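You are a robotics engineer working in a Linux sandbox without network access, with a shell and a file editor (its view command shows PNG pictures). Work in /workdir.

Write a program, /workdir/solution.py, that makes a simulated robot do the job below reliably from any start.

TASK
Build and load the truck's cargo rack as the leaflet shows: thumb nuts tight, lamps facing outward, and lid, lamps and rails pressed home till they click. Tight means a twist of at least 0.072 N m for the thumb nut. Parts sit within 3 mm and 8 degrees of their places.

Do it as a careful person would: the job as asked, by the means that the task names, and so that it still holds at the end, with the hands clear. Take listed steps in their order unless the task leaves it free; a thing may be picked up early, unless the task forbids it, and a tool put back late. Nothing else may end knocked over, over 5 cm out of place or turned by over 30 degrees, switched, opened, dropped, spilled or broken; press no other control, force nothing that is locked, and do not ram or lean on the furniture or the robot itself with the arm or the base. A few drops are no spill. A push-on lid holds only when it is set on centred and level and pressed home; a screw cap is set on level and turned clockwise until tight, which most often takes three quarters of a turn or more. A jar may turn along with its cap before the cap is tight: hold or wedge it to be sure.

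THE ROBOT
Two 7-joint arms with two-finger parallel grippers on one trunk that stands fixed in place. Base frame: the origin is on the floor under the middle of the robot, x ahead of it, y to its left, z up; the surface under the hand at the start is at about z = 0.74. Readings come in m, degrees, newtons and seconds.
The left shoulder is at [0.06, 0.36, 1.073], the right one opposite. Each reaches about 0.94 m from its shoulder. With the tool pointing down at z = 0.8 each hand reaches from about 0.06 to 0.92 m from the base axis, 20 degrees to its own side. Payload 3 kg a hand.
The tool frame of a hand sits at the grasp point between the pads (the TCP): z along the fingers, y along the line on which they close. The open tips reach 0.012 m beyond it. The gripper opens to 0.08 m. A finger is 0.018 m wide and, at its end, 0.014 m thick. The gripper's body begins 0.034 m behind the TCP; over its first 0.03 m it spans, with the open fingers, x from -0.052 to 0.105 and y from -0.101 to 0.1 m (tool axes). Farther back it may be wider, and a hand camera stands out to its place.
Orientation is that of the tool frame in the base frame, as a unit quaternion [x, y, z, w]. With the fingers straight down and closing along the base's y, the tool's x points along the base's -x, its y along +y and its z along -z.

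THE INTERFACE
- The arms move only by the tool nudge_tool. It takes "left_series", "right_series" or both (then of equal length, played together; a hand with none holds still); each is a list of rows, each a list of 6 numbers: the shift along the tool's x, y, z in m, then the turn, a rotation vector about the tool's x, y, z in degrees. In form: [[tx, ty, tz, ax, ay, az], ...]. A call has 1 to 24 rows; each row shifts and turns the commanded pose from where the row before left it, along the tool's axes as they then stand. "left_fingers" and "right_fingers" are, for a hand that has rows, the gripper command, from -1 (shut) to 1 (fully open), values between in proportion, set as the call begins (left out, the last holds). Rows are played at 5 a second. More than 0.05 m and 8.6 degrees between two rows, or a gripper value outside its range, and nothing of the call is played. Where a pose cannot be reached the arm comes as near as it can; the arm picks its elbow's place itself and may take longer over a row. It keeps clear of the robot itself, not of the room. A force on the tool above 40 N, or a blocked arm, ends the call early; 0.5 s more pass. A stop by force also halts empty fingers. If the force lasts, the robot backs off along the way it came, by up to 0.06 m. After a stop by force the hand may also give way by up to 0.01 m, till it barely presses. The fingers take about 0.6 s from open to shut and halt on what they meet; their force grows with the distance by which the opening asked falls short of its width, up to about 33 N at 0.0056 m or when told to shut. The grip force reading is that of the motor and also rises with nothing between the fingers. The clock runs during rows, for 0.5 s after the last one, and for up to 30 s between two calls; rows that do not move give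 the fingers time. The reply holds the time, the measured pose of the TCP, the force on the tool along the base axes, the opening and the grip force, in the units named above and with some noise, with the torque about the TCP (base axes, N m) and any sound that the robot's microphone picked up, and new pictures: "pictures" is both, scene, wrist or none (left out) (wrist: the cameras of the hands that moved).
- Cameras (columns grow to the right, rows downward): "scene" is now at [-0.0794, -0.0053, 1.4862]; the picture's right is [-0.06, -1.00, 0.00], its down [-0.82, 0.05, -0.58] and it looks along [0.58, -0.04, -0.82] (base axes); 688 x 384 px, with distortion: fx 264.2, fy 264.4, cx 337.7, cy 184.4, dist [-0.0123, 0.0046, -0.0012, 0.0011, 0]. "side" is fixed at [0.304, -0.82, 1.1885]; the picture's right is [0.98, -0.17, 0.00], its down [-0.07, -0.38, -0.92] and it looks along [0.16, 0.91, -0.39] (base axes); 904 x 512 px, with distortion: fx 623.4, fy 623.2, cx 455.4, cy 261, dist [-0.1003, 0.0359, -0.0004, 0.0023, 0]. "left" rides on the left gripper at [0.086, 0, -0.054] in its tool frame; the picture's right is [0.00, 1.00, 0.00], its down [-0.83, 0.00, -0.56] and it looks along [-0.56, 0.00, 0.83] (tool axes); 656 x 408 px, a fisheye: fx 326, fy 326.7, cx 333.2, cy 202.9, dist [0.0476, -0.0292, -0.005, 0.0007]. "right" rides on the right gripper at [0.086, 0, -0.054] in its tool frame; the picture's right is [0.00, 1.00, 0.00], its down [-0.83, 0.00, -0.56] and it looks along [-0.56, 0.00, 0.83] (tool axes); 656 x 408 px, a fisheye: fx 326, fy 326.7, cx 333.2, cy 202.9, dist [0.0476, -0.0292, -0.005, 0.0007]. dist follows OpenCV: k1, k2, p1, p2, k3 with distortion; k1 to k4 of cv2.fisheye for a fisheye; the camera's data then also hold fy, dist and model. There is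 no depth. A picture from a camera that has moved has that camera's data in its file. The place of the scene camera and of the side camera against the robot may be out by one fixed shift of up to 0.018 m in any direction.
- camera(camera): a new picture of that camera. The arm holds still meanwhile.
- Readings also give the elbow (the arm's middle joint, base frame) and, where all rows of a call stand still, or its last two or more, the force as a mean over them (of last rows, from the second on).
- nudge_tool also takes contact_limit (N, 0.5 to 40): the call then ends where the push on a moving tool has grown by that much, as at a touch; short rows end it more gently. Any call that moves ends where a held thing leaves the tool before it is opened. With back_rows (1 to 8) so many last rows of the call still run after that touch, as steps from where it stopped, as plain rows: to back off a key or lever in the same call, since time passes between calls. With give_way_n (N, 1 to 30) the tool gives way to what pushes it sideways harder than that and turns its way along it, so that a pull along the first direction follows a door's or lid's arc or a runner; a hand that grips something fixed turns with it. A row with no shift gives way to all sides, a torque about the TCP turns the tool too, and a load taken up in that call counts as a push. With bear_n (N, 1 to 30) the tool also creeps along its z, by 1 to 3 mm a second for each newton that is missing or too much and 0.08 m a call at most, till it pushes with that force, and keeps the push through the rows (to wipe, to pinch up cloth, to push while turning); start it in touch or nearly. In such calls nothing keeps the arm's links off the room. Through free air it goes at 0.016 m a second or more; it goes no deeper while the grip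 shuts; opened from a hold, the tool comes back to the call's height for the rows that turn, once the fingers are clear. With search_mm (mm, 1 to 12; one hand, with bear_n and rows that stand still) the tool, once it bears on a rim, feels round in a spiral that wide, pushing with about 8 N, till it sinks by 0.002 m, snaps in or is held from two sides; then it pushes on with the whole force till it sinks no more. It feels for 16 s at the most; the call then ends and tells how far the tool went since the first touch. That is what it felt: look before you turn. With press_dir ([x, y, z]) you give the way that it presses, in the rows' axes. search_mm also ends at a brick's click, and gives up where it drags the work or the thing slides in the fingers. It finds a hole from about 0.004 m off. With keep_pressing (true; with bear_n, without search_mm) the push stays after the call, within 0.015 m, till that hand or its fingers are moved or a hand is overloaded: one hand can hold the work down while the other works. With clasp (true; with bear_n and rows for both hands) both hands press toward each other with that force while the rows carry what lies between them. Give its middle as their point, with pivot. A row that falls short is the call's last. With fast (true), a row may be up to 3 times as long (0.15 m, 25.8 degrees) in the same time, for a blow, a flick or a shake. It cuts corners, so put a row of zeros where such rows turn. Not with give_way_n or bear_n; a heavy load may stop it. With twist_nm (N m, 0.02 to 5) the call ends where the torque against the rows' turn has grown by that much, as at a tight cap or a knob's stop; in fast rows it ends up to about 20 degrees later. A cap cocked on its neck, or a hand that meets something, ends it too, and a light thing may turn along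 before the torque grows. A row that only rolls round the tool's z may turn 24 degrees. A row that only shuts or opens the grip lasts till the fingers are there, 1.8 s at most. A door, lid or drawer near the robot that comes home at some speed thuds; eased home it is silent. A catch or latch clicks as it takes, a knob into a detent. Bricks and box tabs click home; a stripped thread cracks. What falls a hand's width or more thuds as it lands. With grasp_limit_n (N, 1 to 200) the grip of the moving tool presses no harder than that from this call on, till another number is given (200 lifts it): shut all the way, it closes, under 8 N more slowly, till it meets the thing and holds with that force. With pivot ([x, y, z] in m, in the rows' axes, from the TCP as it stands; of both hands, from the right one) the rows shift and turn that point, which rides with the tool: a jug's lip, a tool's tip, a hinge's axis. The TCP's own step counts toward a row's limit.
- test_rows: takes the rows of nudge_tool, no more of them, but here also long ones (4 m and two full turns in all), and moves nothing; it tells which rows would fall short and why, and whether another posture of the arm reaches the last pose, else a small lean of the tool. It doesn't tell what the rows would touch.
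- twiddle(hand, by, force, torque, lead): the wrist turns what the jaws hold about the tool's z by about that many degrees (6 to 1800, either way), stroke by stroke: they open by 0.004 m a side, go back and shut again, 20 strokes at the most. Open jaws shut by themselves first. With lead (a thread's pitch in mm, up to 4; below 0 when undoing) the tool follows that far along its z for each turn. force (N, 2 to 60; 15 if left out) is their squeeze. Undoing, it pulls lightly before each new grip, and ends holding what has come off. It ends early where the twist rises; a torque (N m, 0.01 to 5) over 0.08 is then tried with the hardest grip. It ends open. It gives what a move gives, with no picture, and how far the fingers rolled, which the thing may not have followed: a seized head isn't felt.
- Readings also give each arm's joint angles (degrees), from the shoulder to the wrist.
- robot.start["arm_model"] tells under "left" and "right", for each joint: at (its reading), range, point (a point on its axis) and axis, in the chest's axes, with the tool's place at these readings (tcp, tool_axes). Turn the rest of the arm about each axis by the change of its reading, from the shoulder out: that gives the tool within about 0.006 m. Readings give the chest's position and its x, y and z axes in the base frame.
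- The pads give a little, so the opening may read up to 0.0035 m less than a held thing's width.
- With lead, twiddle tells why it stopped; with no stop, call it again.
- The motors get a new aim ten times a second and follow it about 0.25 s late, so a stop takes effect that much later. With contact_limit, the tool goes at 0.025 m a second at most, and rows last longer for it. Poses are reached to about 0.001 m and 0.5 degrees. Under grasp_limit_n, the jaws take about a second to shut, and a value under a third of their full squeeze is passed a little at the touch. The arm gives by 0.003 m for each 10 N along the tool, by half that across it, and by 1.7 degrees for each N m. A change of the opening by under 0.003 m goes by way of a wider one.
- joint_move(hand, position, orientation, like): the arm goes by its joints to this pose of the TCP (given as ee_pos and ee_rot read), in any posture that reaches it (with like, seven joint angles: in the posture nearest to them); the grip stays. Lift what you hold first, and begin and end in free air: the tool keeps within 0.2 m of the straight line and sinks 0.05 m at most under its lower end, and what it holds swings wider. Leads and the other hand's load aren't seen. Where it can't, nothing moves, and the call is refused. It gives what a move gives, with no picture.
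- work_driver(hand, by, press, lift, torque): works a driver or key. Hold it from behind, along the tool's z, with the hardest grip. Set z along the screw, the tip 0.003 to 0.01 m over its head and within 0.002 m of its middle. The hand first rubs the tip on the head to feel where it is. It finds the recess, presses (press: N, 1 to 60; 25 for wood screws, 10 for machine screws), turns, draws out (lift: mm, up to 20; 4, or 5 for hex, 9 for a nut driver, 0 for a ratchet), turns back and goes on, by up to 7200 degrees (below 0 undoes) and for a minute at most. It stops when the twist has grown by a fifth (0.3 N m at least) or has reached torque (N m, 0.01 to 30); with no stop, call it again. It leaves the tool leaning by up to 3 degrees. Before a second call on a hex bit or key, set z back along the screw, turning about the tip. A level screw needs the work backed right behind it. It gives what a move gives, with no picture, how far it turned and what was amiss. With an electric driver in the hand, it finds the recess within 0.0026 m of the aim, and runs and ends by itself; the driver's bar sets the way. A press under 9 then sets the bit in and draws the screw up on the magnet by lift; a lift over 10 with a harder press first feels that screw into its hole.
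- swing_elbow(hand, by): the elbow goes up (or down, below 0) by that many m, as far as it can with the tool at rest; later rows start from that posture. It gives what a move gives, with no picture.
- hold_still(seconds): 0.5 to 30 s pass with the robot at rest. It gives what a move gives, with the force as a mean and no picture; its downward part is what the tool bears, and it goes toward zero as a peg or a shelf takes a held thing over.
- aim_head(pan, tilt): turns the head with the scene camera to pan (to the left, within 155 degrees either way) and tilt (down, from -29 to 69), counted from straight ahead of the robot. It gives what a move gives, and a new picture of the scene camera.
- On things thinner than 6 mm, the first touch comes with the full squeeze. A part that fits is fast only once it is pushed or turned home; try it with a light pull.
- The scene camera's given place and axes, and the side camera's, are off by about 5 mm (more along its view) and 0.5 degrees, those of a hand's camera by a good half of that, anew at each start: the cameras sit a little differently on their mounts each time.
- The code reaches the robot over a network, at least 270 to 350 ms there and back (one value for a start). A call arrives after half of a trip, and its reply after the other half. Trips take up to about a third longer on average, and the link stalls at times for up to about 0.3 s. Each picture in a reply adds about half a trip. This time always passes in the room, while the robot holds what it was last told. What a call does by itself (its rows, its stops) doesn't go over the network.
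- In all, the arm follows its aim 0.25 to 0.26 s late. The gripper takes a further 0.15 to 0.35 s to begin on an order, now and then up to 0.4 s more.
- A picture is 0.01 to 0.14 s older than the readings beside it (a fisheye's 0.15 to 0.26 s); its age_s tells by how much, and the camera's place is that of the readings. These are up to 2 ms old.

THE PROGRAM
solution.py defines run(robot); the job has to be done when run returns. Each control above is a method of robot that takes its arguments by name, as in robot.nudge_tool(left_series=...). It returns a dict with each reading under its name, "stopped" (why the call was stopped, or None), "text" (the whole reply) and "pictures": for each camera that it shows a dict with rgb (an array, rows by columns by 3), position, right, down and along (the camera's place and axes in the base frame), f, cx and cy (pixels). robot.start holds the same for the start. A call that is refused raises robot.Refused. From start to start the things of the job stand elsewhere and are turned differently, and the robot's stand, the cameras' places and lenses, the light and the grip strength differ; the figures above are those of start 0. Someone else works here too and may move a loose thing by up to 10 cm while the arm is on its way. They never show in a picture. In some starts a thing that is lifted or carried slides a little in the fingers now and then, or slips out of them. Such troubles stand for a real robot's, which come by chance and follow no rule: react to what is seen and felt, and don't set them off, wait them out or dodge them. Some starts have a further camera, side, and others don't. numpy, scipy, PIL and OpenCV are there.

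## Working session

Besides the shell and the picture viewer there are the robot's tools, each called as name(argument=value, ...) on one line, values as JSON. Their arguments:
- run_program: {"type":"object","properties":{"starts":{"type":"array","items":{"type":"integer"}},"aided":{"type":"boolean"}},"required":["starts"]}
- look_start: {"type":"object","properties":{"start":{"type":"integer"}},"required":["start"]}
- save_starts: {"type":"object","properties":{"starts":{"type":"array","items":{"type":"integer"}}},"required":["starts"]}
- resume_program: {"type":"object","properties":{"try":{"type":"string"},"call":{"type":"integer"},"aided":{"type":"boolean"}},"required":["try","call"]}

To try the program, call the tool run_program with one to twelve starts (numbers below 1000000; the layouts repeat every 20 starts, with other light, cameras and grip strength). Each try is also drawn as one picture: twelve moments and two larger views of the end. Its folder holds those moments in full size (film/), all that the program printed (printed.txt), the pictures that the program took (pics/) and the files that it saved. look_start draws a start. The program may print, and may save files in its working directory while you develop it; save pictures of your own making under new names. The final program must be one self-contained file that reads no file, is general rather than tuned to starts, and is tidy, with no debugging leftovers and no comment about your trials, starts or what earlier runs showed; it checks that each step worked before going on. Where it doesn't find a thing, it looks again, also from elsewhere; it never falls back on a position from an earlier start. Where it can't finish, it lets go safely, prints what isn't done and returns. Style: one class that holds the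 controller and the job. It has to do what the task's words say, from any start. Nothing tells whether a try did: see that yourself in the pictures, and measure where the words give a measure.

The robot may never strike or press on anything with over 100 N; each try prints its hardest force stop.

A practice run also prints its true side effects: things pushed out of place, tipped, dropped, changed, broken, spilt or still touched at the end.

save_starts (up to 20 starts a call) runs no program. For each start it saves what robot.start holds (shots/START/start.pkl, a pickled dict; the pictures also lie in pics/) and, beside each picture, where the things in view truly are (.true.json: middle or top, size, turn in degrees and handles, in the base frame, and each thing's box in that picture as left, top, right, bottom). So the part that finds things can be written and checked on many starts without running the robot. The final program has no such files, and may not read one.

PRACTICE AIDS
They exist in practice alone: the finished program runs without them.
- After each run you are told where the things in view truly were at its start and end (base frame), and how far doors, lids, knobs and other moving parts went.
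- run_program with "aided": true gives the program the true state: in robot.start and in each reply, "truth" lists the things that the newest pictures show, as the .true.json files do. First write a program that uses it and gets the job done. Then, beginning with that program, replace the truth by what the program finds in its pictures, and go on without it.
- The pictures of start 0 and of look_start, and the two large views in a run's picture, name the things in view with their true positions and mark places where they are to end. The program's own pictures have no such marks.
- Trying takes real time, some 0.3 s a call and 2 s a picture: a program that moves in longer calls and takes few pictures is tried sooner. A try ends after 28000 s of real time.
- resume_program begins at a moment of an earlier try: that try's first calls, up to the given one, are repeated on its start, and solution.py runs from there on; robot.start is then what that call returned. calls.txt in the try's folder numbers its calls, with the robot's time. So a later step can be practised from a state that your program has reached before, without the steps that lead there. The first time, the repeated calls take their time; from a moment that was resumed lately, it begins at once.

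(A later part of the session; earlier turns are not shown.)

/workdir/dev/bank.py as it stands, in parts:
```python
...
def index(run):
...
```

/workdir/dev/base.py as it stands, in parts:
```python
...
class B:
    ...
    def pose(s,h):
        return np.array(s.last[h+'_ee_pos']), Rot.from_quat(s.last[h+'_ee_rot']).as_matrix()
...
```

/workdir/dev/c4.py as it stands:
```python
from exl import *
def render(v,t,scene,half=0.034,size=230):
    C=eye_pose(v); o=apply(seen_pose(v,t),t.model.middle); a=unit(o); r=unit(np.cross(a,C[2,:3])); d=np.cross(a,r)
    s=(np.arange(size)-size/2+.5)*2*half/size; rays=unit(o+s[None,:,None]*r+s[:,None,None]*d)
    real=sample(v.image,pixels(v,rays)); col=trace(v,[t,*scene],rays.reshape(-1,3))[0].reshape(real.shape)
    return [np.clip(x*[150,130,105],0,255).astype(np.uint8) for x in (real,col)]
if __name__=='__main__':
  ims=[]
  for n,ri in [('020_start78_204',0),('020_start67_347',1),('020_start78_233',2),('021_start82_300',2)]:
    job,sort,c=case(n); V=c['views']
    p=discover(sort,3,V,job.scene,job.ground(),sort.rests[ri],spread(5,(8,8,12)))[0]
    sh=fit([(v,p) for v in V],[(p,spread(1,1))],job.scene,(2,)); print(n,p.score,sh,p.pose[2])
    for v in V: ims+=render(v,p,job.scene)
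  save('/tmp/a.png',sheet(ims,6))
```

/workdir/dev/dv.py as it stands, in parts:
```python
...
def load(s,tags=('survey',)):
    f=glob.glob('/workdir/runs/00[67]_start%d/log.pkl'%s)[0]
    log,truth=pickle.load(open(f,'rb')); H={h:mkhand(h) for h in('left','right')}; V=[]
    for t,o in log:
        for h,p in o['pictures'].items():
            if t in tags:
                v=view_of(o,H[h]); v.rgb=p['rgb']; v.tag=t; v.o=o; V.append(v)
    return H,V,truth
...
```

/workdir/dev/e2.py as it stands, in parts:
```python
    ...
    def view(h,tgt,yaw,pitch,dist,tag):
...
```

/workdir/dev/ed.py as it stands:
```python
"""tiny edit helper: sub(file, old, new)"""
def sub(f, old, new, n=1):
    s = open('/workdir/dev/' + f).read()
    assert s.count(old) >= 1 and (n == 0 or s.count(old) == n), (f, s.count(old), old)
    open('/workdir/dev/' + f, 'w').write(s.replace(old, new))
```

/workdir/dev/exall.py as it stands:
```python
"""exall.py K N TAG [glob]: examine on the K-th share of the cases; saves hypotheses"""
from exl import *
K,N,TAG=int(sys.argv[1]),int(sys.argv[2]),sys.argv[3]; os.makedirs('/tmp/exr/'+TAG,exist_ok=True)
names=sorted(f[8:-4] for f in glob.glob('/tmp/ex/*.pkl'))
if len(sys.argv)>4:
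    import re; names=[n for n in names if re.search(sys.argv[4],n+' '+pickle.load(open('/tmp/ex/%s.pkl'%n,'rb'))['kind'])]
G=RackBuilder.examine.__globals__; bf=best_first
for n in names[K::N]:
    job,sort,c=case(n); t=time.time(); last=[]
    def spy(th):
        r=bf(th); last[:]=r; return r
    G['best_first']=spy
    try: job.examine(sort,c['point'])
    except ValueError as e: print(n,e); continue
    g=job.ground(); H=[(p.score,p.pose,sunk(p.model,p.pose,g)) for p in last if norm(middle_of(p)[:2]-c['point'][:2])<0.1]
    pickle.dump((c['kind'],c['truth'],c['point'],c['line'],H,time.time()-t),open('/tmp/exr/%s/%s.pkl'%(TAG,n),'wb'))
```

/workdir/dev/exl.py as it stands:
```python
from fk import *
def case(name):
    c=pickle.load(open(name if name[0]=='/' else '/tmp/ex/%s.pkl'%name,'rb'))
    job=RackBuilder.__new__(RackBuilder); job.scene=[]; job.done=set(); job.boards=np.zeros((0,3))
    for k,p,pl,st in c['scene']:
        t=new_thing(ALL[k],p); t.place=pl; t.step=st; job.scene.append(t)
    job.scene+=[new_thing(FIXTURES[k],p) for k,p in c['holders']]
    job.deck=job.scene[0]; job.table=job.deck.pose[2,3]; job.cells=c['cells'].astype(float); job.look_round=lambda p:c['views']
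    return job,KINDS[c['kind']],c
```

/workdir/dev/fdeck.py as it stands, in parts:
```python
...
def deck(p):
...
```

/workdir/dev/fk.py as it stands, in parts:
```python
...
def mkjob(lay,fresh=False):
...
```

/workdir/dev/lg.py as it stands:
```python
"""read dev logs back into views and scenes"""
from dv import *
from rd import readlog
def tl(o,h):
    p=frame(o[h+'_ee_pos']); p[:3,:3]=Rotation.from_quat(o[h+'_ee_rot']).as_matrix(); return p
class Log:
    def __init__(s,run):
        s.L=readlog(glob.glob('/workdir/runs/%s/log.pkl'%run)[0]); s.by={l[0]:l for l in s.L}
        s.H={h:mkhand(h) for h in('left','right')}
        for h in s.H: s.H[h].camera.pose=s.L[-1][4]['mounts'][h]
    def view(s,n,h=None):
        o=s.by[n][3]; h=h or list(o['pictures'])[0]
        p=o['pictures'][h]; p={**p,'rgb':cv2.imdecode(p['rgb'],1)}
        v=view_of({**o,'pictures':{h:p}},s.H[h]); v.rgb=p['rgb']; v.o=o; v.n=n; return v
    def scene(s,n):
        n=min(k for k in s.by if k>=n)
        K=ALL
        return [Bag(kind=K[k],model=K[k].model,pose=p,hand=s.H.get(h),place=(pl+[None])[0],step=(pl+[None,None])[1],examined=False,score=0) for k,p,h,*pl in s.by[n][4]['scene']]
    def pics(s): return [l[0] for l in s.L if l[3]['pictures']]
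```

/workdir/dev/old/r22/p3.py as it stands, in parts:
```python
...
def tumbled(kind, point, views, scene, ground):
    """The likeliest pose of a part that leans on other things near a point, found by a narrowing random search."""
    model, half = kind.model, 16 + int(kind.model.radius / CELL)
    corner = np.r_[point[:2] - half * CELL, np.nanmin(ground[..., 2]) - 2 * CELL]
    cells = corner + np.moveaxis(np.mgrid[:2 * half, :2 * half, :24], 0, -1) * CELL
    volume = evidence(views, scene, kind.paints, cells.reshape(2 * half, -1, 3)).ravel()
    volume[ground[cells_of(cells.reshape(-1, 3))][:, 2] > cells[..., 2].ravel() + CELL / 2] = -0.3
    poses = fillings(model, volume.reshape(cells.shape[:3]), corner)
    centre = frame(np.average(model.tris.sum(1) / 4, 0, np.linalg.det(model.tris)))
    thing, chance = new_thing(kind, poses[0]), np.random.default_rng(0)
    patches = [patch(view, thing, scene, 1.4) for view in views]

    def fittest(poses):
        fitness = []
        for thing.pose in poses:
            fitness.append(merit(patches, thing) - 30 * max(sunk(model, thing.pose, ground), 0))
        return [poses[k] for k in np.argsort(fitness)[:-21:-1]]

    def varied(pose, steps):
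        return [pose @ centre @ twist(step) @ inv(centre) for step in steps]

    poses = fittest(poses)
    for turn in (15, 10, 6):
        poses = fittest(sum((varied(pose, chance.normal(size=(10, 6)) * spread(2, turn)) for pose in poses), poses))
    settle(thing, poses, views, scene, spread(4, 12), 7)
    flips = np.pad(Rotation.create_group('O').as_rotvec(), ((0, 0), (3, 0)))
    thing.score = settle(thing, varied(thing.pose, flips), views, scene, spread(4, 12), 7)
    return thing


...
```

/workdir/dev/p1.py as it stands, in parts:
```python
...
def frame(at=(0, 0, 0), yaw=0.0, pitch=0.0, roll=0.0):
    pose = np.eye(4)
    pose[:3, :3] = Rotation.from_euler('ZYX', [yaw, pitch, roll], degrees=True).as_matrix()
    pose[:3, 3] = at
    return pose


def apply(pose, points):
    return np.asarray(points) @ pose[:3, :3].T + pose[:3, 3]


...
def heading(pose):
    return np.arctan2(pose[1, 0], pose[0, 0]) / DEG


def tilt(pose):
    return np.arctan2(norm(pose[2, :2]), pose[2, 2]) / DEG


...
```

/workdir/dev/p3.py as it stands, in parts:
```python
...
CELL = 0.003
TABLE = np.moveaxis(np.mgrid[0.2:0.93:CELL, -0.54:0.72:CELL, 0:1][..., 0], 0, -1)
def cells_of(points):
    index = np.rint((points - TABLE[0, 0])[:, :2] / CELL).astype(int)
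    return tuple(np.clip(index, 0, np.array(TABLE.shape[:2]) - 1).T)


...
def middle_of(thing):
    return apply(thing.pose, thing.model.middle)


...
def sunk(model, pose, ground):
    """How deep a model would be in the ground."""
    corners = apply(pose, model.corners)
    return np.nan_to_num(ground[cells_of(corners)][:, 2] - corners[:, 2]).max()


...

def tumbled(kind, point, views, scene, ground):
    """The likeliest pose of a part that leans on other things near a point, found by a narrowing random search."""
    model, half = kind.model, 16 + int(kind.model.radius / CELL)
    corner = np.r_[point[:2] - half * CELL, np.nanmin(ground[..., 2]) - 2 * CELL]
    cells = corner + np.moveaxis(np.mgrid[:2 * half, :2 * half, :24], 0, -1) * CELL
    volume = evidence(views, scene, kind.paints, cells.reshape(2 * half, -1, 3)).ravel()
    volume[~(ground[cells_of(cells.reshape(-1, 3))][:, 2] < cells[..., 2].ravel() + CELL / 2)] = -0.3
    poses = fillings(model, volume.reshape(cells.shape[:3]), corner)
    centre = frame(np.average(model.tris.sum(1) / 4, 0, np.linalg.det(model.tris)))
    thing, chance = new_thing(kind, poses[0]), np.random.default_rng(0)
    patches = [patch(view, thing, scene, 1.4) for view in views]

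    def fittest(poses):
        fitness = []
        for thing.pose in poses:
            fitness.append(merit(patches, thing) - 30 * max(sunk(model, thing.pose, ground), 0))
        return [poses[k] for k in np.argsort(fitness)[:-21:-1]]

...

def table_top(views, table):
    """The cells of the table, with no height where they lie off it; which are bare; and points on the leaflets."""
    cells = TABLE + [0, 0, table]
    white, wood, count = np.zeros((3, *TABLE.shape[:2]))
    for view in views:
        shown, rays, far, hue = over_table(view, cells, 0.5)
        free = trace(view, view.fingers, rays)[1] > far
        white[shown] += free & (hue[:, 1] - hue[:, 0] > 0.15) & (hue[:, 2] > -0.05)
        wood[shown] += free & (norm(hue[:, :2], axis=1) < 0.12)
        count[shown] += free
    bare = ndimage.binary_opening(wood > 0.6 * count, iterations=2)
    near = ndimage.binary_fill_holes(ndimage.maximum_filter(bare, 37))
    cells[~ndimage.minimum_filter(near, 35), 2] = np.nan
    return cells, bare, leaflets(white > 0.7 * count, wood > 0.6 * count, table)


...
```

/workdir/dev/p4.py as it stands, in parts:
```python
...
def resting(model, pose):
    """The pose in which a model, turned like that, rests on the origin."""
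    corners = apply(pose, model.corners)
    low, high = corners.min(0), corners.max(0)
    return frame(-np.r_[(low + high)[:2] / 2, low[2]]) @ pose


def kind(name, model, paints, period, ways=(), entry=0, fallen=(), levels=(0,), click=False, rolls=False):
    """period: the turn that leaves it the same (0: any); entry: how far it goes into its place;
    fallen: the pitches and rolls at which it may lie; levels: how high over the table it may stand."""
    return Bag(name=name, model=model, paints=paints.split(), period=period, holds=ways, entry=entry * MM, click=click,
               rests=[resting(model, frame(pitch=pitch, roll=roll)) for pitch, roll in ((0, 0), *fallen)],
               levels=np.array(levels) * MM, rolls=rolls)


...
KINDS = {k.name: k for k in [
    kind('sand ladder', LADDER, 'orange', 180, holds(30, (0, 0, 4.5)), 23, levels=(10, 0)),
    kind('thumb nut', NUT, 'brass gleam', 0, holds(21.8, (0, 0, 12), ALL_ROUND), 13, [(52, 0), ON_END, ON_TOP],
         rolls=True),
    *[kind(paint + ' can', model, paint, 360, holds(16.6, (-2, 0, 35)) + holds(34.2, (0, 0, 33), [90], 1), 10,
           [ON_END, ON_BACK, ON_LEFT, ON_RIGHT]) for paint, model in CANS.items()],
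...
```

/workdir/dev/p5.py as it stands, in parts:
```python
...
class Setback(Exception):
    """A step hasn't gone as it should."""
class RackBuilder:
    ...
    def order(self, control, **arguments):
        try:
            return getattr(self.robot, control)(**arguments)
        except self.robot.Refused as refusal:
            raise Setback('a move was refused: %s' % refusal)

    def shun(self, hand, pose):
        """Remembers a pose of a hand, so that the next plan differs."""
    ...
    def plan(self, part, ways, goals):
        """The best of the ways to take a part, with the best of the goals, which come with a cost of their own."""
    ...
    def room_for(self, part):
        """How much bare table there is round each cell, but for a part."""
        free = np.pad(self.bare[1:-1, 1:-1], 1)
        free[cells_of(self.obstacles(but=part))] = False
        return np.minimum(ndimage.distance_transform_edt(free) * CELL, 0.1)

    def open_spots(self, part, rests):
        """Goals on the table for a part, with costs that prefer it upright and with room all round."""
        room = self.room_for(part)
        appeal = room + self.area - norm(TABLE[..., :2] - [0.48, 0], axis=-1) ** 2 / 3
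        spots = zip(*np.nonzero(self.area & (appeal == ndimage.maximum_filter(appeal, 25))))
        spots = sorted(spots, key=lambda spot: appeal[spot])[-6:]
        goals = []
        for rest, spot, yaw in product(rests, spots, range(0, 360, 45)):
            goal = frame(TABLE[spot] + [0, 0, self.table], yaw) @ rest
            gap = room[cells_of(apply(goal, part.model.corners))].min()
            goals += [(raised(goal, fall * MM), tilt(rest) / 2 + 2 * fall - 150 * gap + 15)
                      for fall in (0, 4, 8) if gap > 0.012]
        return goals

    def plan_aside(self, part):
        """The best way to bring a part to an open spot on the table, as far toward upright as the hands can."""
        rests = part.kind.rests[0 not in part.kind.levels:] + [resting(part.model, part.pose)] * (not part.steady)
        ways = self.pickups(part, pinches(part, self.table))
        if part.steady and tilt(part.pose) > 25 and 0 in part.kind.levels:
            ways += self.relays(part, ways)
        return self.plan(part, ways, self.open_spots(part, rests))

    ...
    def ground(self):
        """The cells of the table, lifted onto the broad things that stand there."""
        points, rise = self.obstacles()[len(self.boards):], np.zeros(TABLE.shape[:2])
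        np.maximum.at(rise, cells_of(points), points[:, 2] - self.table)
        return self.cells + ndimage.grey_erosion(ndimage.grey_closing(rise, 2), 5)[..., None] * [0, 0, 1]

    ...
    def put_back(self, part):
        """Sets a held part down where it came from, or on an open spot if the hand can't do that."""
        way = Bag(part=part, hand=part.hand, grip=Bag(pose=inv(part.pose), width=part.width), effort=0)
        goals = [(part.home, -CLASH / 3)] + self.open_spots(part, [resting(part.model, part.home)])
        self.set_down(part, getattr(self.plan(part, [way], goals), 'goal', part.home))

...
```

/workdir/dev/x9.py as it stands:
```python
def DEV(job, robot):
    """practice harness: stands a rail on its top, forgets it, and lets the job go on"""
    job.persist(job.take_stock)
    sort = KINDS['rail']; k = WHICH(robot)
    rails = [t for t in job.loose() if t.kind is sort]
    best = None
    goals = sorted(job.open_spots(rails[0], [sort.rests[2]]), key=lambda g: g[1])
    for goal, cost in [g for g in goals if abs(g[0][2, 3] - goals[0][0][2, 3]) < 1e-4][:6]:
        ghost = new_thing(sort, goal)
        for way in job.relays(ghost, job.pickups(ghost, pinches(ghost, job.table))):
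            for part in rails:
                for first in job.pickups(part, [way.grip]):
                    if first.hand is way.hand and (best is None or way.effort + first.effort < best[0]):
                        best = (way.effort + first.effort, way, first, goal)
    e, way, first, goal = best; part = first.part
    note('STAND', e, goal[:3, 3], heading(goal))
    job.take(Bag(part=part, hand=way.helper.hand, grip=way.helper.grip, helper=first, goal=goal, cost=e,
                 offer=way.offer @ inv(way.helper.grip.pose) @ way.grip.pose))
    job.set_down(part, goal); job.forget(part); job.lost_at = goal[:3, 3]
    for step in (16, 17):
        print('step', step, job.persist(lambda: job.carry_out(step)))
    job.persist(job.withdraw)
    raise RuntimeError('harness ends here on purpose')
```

```bash
cd /workdir/dev; python3 sm.py '035_start*' | cut -c1-250; sed -n '/^5[0-9] /,$p' ../runs/035_start7/trace.txt | cut -c1-330
```

```text
== 035_start13 STAND:4.675 [0.506 0.306 0.777] -90
  7 rail   l c5 WAY:relay steady to [0.506 0.306 0.777] 180 w 6 [0 0 40] L0.42 C0.56(-0.4,0.2,7.9,0.0) G-0.1 H0.48 SLID0.58(1.1,-0.1,-6.1) G0.1 ELBOW:0.1591
 28 rail   r c1 L0.47 C0.57(-0.3,0.2,7.0,0.0) G0.0 D0.67 H0.52 SLID0.59(-0.3,0.1,-5.2) @-0.7,0.1,-1.6* D0.70 C0.53(-0.3,0.1,3.2,-0.1) !!38 no rail is in sight D0.67 ELBOW:0.1448
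      51 EXAMINE rail [0.507 0.305 0.759] [0.523 507 306 759 0.00 0.00 -1]
 56 rail   r c5 TILT180 WAY:relay steady to [0.633 -0.02 0.754] 0.002797 w 6 [-50.5 0.00 23.3] L0.58 C0.50(-1.1,-0.0,-3.0,-0.0) G-0.0 H0.44 G0.0 D0.67 H0.39 SLID0.48(0.1,0.0,-5.9) @0.9,0.4,-1.4* D0.69 C0.44
== 035_start2 STAND:5.7 [0.5 -0.117 0.777] 180
  7 rail   r c6 WAY:relay steady to [0.5 -0.117 0.777] 180 w 6 [0 0 40] L0.42 C0.55(1.1,-0.0,8.1,-0.1) G0.4 H0.50 SLID0.59(1.1,-0.3,-6.1) G0.7 ELBOW:0.1552 ELBOW:0.1413
 29 rail   l c1 ELBOW:0.1012 L0.42 C0.54(1.0,0.0,8.1,0.0) G0.1 D0.61 H0.33 SLID0.40(0.9,0.2,-5.5) @1.0,-0.4,-2.0* D0.69 C0.37 !!40 no rail is in sight D0.63 ELBOW:0.1639 ELBOW:0.1151 ELBOW:0.1866
      55 EXAMINE rail [0.5 -0.118 0.758] [0.435 500 -117 758 0.00 0.00 -1] [0.428 500 -117 758 0.00 0.00 -1] [0.0973 500 -117 743 -0.00 -0.00 1] ELBOW:0.176
 61 rail   l c6 TILT180 WAY:relay steady to [0.53 0.04 0.754] 0.02279 w 6 [-25.2 0.00 23.3] L0.46 C0.44 G-0.0 H0.40 SLID0.45(1.2,0.1,-0.6) ELBOW:0.1965 G0.2 UNWIND:0.2038 D0.69 H0.38 SLID0.45(1.3,-0.2,-5.9) @1.7,-0.6,-1.1* D0.72 C0.46
== 035_start7 STAND:7.677 [0.689 0.348 0.777] -45
  7 rail   l c8 WAY:relay steady to [0.689 0.348 0.777] 180 w 6 [0 0 40] L0.41 C0.56(-0.7,-0.6,7.8,0.0) G0.0 H0.48 SLID0.57(0.7,0.1,-5.7) G0.7 ELBOW:0.174
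 27 rail   l c1 L0.46 C0.54(0.7,0.0,6.3,-0.1) G0.3 D0.67 H0.40 SLID0.46(1.4,-0.1,-4.7) @0.6,-0.0,-1.7* D0.68 C0.42 !!36 no rail is in sight D0.63
      48 EXAMINE rail [0.69 0.348 0.759] [0.439 690 349 758 0.00 0.01 -1] [0.146 690 349 743 0.00 -0.01 1]
 53 rail   r c5 TILT180 WAY:relay steady to [0.518 0.05 0.754] 0.01034 w 6 [50.5 0.00 23.3] L0.49 C0.49 G0.3 H0.45 G0.2 UNWIND:0.2991 !!65 a move was refused: it found no way there; nothing moved UNWIND:0.3027 !!69 the hand fell short of its goal !!7
50 t0/479 test_ left=8 | every row is in reach
51 t0/479 test_ right=2 | every row is in reach
52 t0/480 test_ right=6 | every row is in reach
      ## PART rail right 5.387 [0.69 0.349 0.777] [180 0 0.01]
      ## way relay steady to [0.518 0.05 0.754] 0.01034 w 6 [50.5 0.00 23.3]
53 t235/482 nudge left=11 fast=True picture=wrist fingers=-0.6 -> [654.1,384.4,864.8] F[-0.32,-0.07,0.12] M[0.02,-0.02,-0.01] w16.4 q3,7=[-15,-55]
      ## look 0.4935 [-0.01 0.902 -1.18 1.77 1.28 -0.0951]
54 t237/485 nudge left=5 picture=wrist -> [652.4,384.7,815.2] F[0.11,0.12,-0.17] M[-0.01,-0.01,-0.01] w16.4 q3,7=[-13,-56]
      ## check 0.4881 [0.896 -0.08 -1.88 0.09 0.382 0.03] rail
55 t243/488 nudge left=24 contact=3 -> [655.4,384.6,754.9] F[-0.6,-0.1,-0.6] M[0.02,-0.01,-0.01] w16.4 q3,7=[-11,-57]
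56 t245/489 nudge left=2 fingers=-1.0 -> [655.4,384.5,754.9] F[0.11,0.09,-0.13] M[-0.03,0.0,-0.01] w6.3 q3,7=[-11,-57]
      ## grip 0.3 [1.64 -0.932 -0.925 -0.191 -0.144 -0.05]
57 t247/492 nudge left=7 picture=wrist -> [654.1,384.2,864.2] F[0.07,0.07,0.27] M[0.04,0.0,-0.01] w6.3 q3,7=[-15,-55]
      ## held 0.4546 [0.928 -0.171 -0.06 0.267 -0.02 0.286] 0.4822 [0.452 -0.334 -1.67]
58 t252/497 nudge left=14 fast=True -> [394.1,7.5,950.7] F[0.2,0.6,0.0] M[0.02,0.0,-0.01] w6.3 q3,7=[17,-118]
59 t256/501 nudge right=17 fast=True fingers=-0.6 -> [427.6,-41.4,986.6] F[0.0,0.4,0.4] M[0.0,-0.03,0.0] w16.0 q3,7=[74,-45]
60 t260/504 nudge right=14 contact=3 -> [429.1,-7.9,985.3] F[0.6,-0.2,-0.7] M[0.03,0.0,0.02] w16.0 q3,7=[75,-44]
61 t261/506 nudge right=2 fingers=-1.0 -> [429.1,-7.6,985.4] F[-0.18,0.17,0.09] M[0.0,0.06,-0.03] w6.2 q3,7=[75,-44]
      ## grip 0.2 [1.36 0.693 -0.535 -0.06 -0.03 -0.211]
62 t263/507 nudge left=2 fingers=-0.6 -> [394.2,7.2,950.5] F[-0.08,0.16,0.02] M[0.02,-0.01,0.0] w16.3 q3,7=[17,-118]
63 t265/510 nudge left=4 -> [394.9,79.0,951.0] F[0.1,-0.4,0.2] M[-0.01,-0.01,-0.01] w16.3 q3,7=[11,-118]
64 t269/515 nudge left=17 fast=True -> [456.0,448.7,1299.7] F[0.9,-0.4,-0.3] M[-0.01,-0.03,0.01] w16.3 q3,7=[14,-18]
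      ## unwind 0.2991
65 t270/516 nudge right=2 -> [427.3,-7.7,990.7] F[0.0,0.8,0.1] M[0.04,0.01,0.0] w6.2 q3,7=[75,-44]
      ## SETBACK a move was refused: it found no way there; nothing moved 
      ## unwind 0.3027
67 t272/518 nudge right=2 -> [427.3,-7.7,990.6] F[-0.02,-0.06,-0.41] M[0.0,-0.01,0.03] w6.2 q3,7=[75,-44]
68 t278/524 joint hand=right positio=[0.46,-0.45,1.3] orienta=[0,1,0,0] like=[-13,-25,0,110,0,95,-13] -> [459.7,-450.2,1300.5] F[0.9,0.1,0.0] M[-0.02,0.01,0.02] w6.2 q3,7=[0,-13]
69 t282/532 nudge right=22 fast=True -> [646.0,186.1,950.4] F[-0.1,-0.6,0.3] M[0.0,-0.02,-0.01] w6.2 q3,7=[22,83] | right hand out of reach, approached as far as the arm can: row 16 (row 16: the arm is stretched; short by 0.026 m and 1.0 degrees)
      ## SETBACK the hand fell short of its goal 
70 t283/534 nudge right=11 -> [646.4,186.5,949.4] F[0.1,0.5,-0.6] M[0.02,0.02,-0.02] w6.2 q3,7=[21,83] | right hand out of reach, approached as far as the arm can: row 1 (row 1: the arm is stretched; short by 0.009 m and 0.0 degrees)
      ## SETBACK the hand fell short of its goal 
71 t285/536 nudge right=11 -> [645.6,187.1,948.7] F[0.4,-0.5,-0.8] M[0.01,0.04,0.04] w6.2 q3,7=[19,83] | right hand out of reach, approached as far as the arm can: row 1 (row 1: the arm is stretched; short by 0.01 m and 0.0 degrees)
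      ## SETBACK the hand fell short of its goal 
72 t286/537 nudge right=11 -> [645.3,188.3,946.8] F[-0.1,0.4,-1.2] M[0.02,-0.01,0.0] w6.2 q3,7=[18,83] | right hand out of reach, approached as far as the arm can: row 1 (row 1: the arm is stretched; short by 0.008 m and 0.0 degrees)
      ## SETBACK the hand fell short of its goal 
73 t287/539 nudge right=11 -> [645.5,188.4,947.3] F[0.7,-0.2,0.5] M[-0.02,0.02,-0.01] w6.2 q3,7=[17,83] | right hand out of reach, approached as far as the arm can: row 1 (row 1: the arm is stretched; short by 0.009 m and 0.0 degrees)
      ## SETBACK the hand fell short of its goal 
74 t288/540 nudge right=11 -> [645.0,189.0,946.3] F[0.0,0.3,-1.3] M[-0.02,-0.03,0.0] w6.2 q3,7=[16,83] | right hand out of reach, approached as far as the arm can: row 1 (row 1: the arm is stretched; short by 0.009 m and 0.0 degrees)
      ## SETBACK the hand fell short of its goal 
75 t289/542 nudge right=11 -> [644.9,189.8,945.5] F[0.0,0.5,-0.4] M[-0.01,-0.01,0.01] w6.2 q3,7=[15,83] | right hand out of reach, approached as far as the arm can: row 1 (row 1: the arm is stretched; short by 0.008 m and 0.0 degrees)
      ## SETBACK the hand fell short of its goal 
76 t291/544 nudge right=11 -> [644.4,190.8,943.9] F[-0.2,0.0,-0.4] M[0.02,-0.01,0.01] w6.2 q3,7=[15,83] | right hand out of reach, approached as far as the arm can: row 1 (row 1: the arm is stretched; short by 0.009 m and 0.0 degrees)
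      ## SETBACK the hand fell short of its goal 
77 t292/546 nudge right=11 -> [644.0,191.1,943.6] F[0.0,-0.3,0.4] M[0.01,-0.01,-0.01] w6.2 q3,7=[15,83] | right hand out of reach, approached as far as the arm can: row 1 (row 1: the arm is stretched; short by 0.009 m and 0.0 degrees)
      ## SETBACK the hand fell short of its goal 
78 t294/548 nudge right=11 -> [644.0,191.8,942.9] F[-0.3,-0.2,-0.6] M[-0.01,-0.02,-0.04] w6.2 q3,7=[15,83] | right hand out of reach, approached as far as the arm can: row 1 (row 1: the arm is stretched; short by 0.009 m and 0.0 degrees)
      ## SETBACK the hand fell short of its goal 
```

View /workdir/runs/035_start7/film.png

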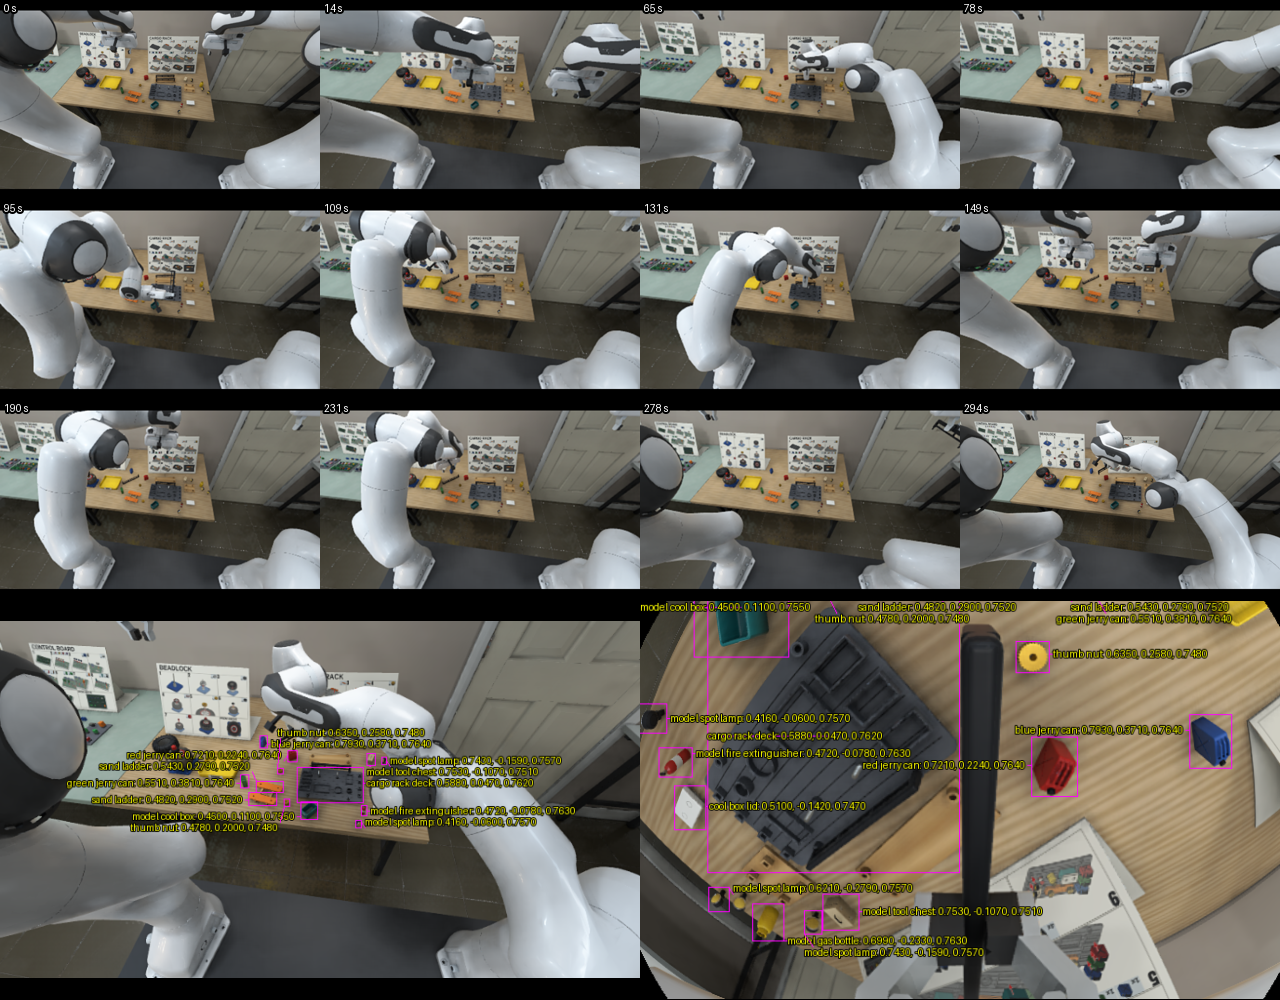

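```bash
cd /workdir/dev; export OMP_NUM_THREADS=1 OPENBLAS_NUM_THREADS=1; cat > pb1.py <<'E'
from fk import *
L=Log('035_start7')
sv=[L.view(n,h) for n in range(1,7) for h in('left','right')]
job=mkjob(7); job.scene=L.scene(67)
for t in job.scene:
    t.doubtful=False; t.steady=True
    if t.hand: t.hand=job.hands[t.hand.name=='right']
job.deck=job.scene[0]; job.table=job.deck.pose[2,3]
sv2=[L.view(n,h) for n in range(39,45) for h in('left','right')] if len(L.by[39][3]['pictures'])==2 and len(L.by[44][3]['pictures'])==2 else sv
job.cells,job.bare,job.boards=table_top(sv2,job.table)
part=[t for t in job.scene if t.hand][0]; print(part.kind.name,part.hand.name)
part.home=frame((0.69,0.349,job.table),-45); part.width=0.006
room=job.room_for(part)
appeal = room + job.area - norm(TABLE[..., :2] - [0.48, 0], axis=-1) ** 2 / 3
spots = sorted(zip(*np.nonzero(job.area & (appeal == ndimage.maximum_filter(appeal, 25)))),key=lambda s:-appeal[s])
for s in spots: print(np.round(TABLE[s][:2],3),round(room[s],3),round(appeal[s],3))
goals=job.open_spots(part,[resting(part.model,part.home)]); print(len(goals),[ (np.round(g[:2,3],2).tolist(),round(heading(g))) for g,c in goals[::3]])
way = Bag(part=part, hand=part.hand, grip=Bag(pose=inv(part.pose), width=part.width), effort=0)
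w=job.plan(part,[way],goals); print(w.cost,getattr(w,'goal',None))
E
python3 pb1.py
```

```text
rail right
[0.45 0.  ] 0.06 1.06
[ 0.57 -0.23] 0.062 1.042
[ 0.58 -0.13] 0.042 1.034
[0.6  0.22] 0.04 1.019
[0.48 0.16] 0.027 1.018
[ 0.71 -0.06] 0.036 1.017
[0.63 0.33] 0.057 1.013
[0.67 0.22] 0.038 1.011
[0.77 0.18] 0.037 0.998
[ 0.73 -0.14] 0.02 0.994
[0.78 0.28] 0.038 0.983
[0.53 0.35] 0.019 0.977
[0.73 0.4 ] 0.049 0.976
0 []
inf None
```

```bash
cd /workdir/dev; export OMP_NUM_THREADS=1 OPENBLAS_NUM_THREADS=1; python3 - <<'E'
from ed import sub
sub('p5.py',"""        try:
            return getattr(self.robot, control)(**arguments)
        except self.robot.Refused as refusal:
            raise Setback('a move was refused: %s' % refusal)
""","""        \"\"\"A refused call moves nothing, and the arm may find a way when it is asked again.\"\"\"
        for _ in range(3):
            try:
                return getattr(self.robot, control)(**arguments)
            except self.robot.Refused as refusal:
                reason = str(refusal)
        raise Setback('a move was refused: %s' % reason)
""")
sub('p5.py',"def open_spots(self, part, rests):","def open_spots(self, part, rests, margin):")
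sub('p5.py',"for fall in (0, 4, 8) if gap > 0.012]","for fall in (0, 4, 8) if gap > margin]")
sub('p5.py',"self.open_spots(part, rests))","self.open_spots(part, rests, 0.012))")
sub('p5.py',"self.open_spots(part, [resting(part.model, part.home)])","self.open_spots(part, [resting(part.model, part.home)], 0.002)")
sub('pb1.py',"[resting(part.model,part.home)])","[resting(part.model,part.home)],0.002)")
sub('x9.py',"[sort.rests[2]])","[sort.rests[2]], 0.012)")
E
python3 pb1.py | tail -7; python3 exan.py a | cut -c1-200; python3 - <<'E'
from fk import *
n=0
for f in sorted(glob.glob('/tmp/exr/a/*.pkl')):
    k,tr,pt,line,H,t=pickle.load(open(f,'rb'))
    if H and (k in('rail','sand ladder') or tr is not None and min(abs(tr['tilt']-tilt(r)) for r in KINDS[k].rests)>10): print(f[11:-4],k,round(H[0][0],2),tr and round(tr['tilt']),round(t)); n+=1
print(n)
E
```

```text
[0.53 0.35] 0.019 0.977
[0.73 0.4 ] 0.049 0.976
36 [([0.6, 0.22], 0), ([0.6, 0.22], 180), ([0.57, -0.23], 0), ([0.57, -0.23], 90), ([0.57, -0.23], 180), ([0.57, -0.23], -90), ([0.45, 0.0], -45), ([0.45, 0.0], 45), ([0.45, 0.0], 90), ([0.45, 0.0], 135), ([0.45, 0.0], -135), ([0.45, 0.0], -90)]
14.388076615130695 [[-0.    1.    0.    0.45]
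 [-1.   -0.    0.    0.  ]
 [ 0.    0.    1.    0.74]
 [ 0.    0.    0.    1.  ]]
Counter({'ok': 139, 'notruth': 56, 'WRONG': 8, 'none': 1})
017_start23_243 green can WRONG 0.32 d 6.2 da 24 (true tilt 79 z 0.767) sunk 1.0 t 21 [(np.float64(0.32), np.float64(5.0), np.float64(7.0)), (np.float64(0.23), np.float64(3.0), np.float64(11.0))]
019_start66_275 lamp WRONG 0.57 d 51.8 da 1 (true tilt 0 z 0.757) sunk 0.3 t 8 []
017_start48_343 lamp WRONG 0.45 d 49.5 da 1 (true tilt 0 z 0.771) sunk -0.5 t 21 [(np.float64(0.44), np.float64(49.0), np.float64(1.0)), (np.float64(0.37), np.float64(44.0), np.float64(47.0))]
017_start47_056 sand ladder WRONG 0.64 d 0.5 da 156 (true tilt 168 z 0.753) sunk 0.2 t 1 []
017_start47_069 sand ladder WRONG 0.57 d 0.9 da 179 (true tilt 180 z 0.742) sunk 0.3 t 1 []
017_start47_041 sand ladder WRONG 0.56 d 0.7 da 178 (true tilt 179 z 0.766) sunk -9.0 t 3 [(np.float64(0.42), np.float64(60.0), np.float64(179.0)), (np.float64(0.27), np.float64(60.0), np.float64(179.
020_start69_052 thumb nut WRONG 0.37 d 4.2 da 24 (true tilt 141 z 0.770) sunk 0.0 t 11 [(np.float64(0.37), np.float64(6.0), np.float64(104.0)), (np.float64(0.35), np.float64(8.0), np.float64(123.0))]
017_start21_253 tool chest WRONG 0.51 d 1.3 da 89 (true tilt 52 z 0.769) sunk -1.0 t 17 [(np.float64(0.29), np.float64(1.0), np.float64(42.0)), (np.float64(0.25), np.float64(3.0), np.float64(37.0))]
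sand ladder ok: [0.55, 0.59, 0.65, 0.75, 0.76] | notruth: []
thumb nut ok: [0.43, 0.48, 0.49, 0.5, 0.53, 0.54, 0.55, 0.56, 0.57, 0.57, 0.58, 0.59, 0.59, 0.61, 0.62, 0.62, 0.62, 0.62, 0.63, 0.63, 0.63, 0.63, 0.63, 0.63, 0.63, 0.63, 0.64, 0.64, 0.64, 0.64, 0.64, 
blue can ok: [0.57, 0.59, 0.61, 0.62, 0.64] | notruth: [0.48, 0.56, 0.58]
green can ok: [0.34, 0.37, 0.46, 0.49, 0.5, 0.53, 0.54, 0.55, 0.55, 0.55, 0.56, 0.6, 0.61] | notruth: [0.55, 0.57]
red can ok: [0.44, 0.51, 0.52, 0.57, 0.58, 0.58, 0.59, 0.59, 0.6, 0.6, 0.61, 0.61, 0.62, 0.63, 0.64, 0.65] | notruth: []
cool box ok: [0.35, 0.38, 0.38, 0.48, 0.5, 0.5, 0.51] | notruth: [-0.18, -0.12, -0.08, 0.37, 0.41, 0.41, 0.47]
lid ok: [0.65, 0.67, 0.69, 0.7, 0.73, 0.73, 0.73, 0.74, 0.75, 0.75, 0.76] | notruth: []
gas bottle ok: [0.45, 0.46, 0.46, 0.47, 0.48, 0.48, 0.49, 0.51, 0.52] | notruth: [-0.18, -0.14, -0.13, -0.0, 0.02, 0.05, 0.08]
extinguisher ok: [0.47, 0.5, 0.52, 0.53, 0.54, 0.56, 0.56, 0.59, 0.59, 0.64] | notruth: [0.54]
rail ok: [] | notruth: [0.38, 0.42, 0.47, 0.48]
lamp ok: [0.37, 0.49, 0.5, 0.52, 0.53, 0.54, 0.54, 0.56, 0.56, 0.56, 0.56, 0.58, 0.58, 0.58, 0.61, 0.61] | notruth: [0.43, 0.48, 0.51, 0.51, 0.51, 0.55, 0.55, 0.56, 0.56, 0.56, 0.61]
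tool chest ok: [0.3, 0.32, 0.35, 0.36, 0.36, 0.36, 0.44, 0.47, 0.49, 0.51, 0.51, 0.51, 0.53, 0.53, 0.54] | notruth: [-0.18, -0.17, -0.11, -0.03, 0.11, 0.26, 0.28, 0.31, 0.32, 0.46, 0.47, 0.48, 0.52]
016_start59_310 rail 0.42 None 47
017_start20_042 sand ladder 0.76 0 3
017_start20_231 cool box 0.38 28 27
017_start21_029 sand ladder 0.55 0 2
017_start21_146 red can 0.44 65 15
017_start21_253 tool chest 0.51 52 17
017_start22_041 sand ladder 0.65 0 1
017_start23_052 thumb nut 0.54 154 3
017_start23_215 green can 0.37 79 20
017_start23_243 green can 0.32 79 21
017_start23_628 rail 0.38 None 26
017_start23_656 rail 0.47 None 23
017_start47_041 sand ladder 0.56 179 3
017_start47_056 sand ladder 0.64 168 1
017_start47_069 sand ladder 0.57 180 1
017_start47_377 extinguisher 0.56 75 5
020_start67_041 sand ladder 0.59 20 2
020_start67_054 sand ladder 0.75 0 1
020_start67_593 rail 0.48 None 28
020_start69_052 thumb nut 0.37 141 11
20
```

```bash
cd /workdir/dev; export OMP_NUM_THREADS=1 OPENBLAS_NUM_THREADS=1; timeout 570 python3 exall.py 0 1 b '016_start59_310|017_start20_231|017_start21_146|017_start21_253|017_start23_215|017_start23_243|017_start23_628|017_start23_656|020_start67_593|020_start69_052'; python3 - <<'E'
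from fk import *
for f in sorted(glob.glob('/tmp/exr/b/*.pkl')):
    k,tr,pt,line,H,t=pickle.load(open(f,'rb')); _,_,_,_,A,ta=pickle.load(open(f.replace('/b/','/a/'),'rb')); m=KINDS[k].model
    d=lambda h:'%.2f %s tilt %.0f'%(h[0][0],np.round(apply(h[0][1],m.middle)*1000),tilt(h[0][1]))
    print(f[11:-4],k,'| old',d(A),'| new',d(H),'| true',tr and (np.round(tr['centre']*1000),round(tr['tilt'])),round(t))
E
```

```text
016_start59_310 rail | old 0.42 [710.  11. 765.] tilt 1 | new 0.43 [710.  11. 765.] tilt 1 | true None 67
017_start20_231 cool box | old 0.38 [ 422. -105.  768.] tilt 29 | new 0.39 [ 423. -105.  768.] tilt 29 | true (array([ 0., -0.,  1., ...,  0., -0.,  1.], shape=(3000,)), 28) 32
017_start21_146 red can | old 0.44 [394. 131. 758.] tilt 65 | new 0.45 [394. 131. 758.] tilt 65 | true (array([0., 0., 1., ..., 0., 0., 1.], shape=(3000,)), 65) 22
017_start21_253 tool chest | old 0.51 [ 427. -100.  768.] tilt 141 | new 0.51 [ 427. -100.  768.] tilt 141 | true (array([ 0., -0.,  1., ...,  0., -0.,  1.], shape=(3000,)), 52) 23
017_start23_215 green can | old 0.37 [422. 130. 766.] tilt 80 | new 0.29 [421. 133. 766.] tilt 81 | true (array([0., 0., 1., ..., 0., 0., 1.], shape=(3000,)), 79) 26
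017_start23_243 green can | old 0.32 [416. 130. 765.] tilt 103 | new 0.34 [416. 130. 765.] tilt 103 | true (array([0., 0., 1., ..., 0., 0., 1.], shape=(3000,)), 79) 27
017_start23_628 rail | old 0.38 [557. 104. 764.] tilt 1 | new 0.38 [557. 104. 764.] tilt 1 | true None 43
017_start23_656 rail | old 0.47 [601. 103. 765.] tilt 0 | new 0.47 [601. 103. 765.] tilt 0 | true None 44
020_start67_593 rail | old 0.48 [783.  70. 745.] tilt 90 | new 0.48 [783.  70. 745.] tilt 90 | true None 46
020_start69_052 thumb nut | old 0.37 [505.  11. 767.] tilt 117 | new 0.37 [504.   9. 765.] tilt 37 | true (array([1., 0., 1., ..., 1., 0., 1.], shape=(3000,)), 141) 18
```

```bash
cd /workdir/dev; export OMP_NUM_THREADS=1 OPENBLAS_NUM_THREADS=1; cat dv.py | head -20; cat > tb1.py <<'E'
from c4 import *
import inspect
job,sort,c=case('017_start23_215'); V=c['views']; g=job.ground(); print(c['point'],c['truth']['centre'],c['truth']['tilt'])
k=cells_of(np.array([[x,0.13,0] for x in np.arange(0.36,0.44,0.005)])); print(np.round(g[k][:,2],3))
src=open('p3.py').read(); a=src.index('def tumbled'); b=src.index('def table_top'); code=src[a:b]
for name,cd in (('new',code),('no nan',code.replace("~(ground[cells_of(cells.reshape(-1, 3))][:, 2] < cells[..., 2].ravel() + CELL / 2)","ground[cells_of(cells.reshape(-1, 3))][:, 2] > cells[..., 2].ravel() + CELL / 2")),('seed1',code.replace('default_rng(0)','default_rng(1)')),('seed2',code.replace('default_rng(0)','default_rng(2)'))):
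    G=dict(tumbled.__globals__); exec(cd,G); p=G['tumbled'](sort,c['point'],V,job.scene,g)
    print(name,round(p.score,3),np.round(middle_of(p)*1000,1),np.round(p.pose[2,:3],2),round(sunk(p.model,p.pose,g)*1000,1),flush=True)
E
python3 tb1.py
```

```text
"""dev helpers"""
import pickle,glob,sys,time
for f in ('p1','p2','p3','p4','p5'):
    try: exec(open('/workdir/dev/%s.py'%f).read())
    except FileNotFoundError: pass
from geo import save,sheet,label,gam
np.set_printoptions(precision=2,suppress=True,linewidth=200)
def mkhand(n): return Bag(name=n,camera=Bag(pose=MOUNT.copy()),wood=np.array([130,110,85.],np.float32))
def load(s,tags=('survey',)):
    f=glob.glob('/workdir/runs/00[67]_start%d/log.pkl'%s)[0]
    log,truth=pickle.load(open(f,'rb')); H={h:mkhand(h) for h in('left','right')}; V=[]
    for t,o in log:
        for h,p in o['pictures'].items():
            if t in tags:
                v=view_of(o,H[h]); v.rgb=p['rgb']; v.tag=t; v.o=o; V.append(v)
    return H,V,truth
STARTS=[0,1,2,3,105,106,108,112,113,115,117,119]
def overlay(v,things,centre=None,half=None,size=400,g=0.75,scene=(),step=None):
    C=eye_pose(v); P=[]
    for t in things:
[0.42 0.13 0.77] [0.423, 0.129, 0.767] 79
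[0.74 0.74 0.74 0.74 0.75 0.75 0.75 0.75 0.75 0.75 0.75 0.75 0.75 0.75 0.75 0.75 0.75]
new 0.382 [421.2 133.4 766.1] [0.24 0.96 0.16] 3.4
no nan 0.382 [421.2 133.4 766.1] [0.24 0.96 0.16] 3.4
seed1 0.376 [421.2 133.6 766.6] [0.23 0.96 0.15] 2.7
seed2 0.383 [421.2 133.4 766.2] [0.24 0.96 0.16] 3.4
```

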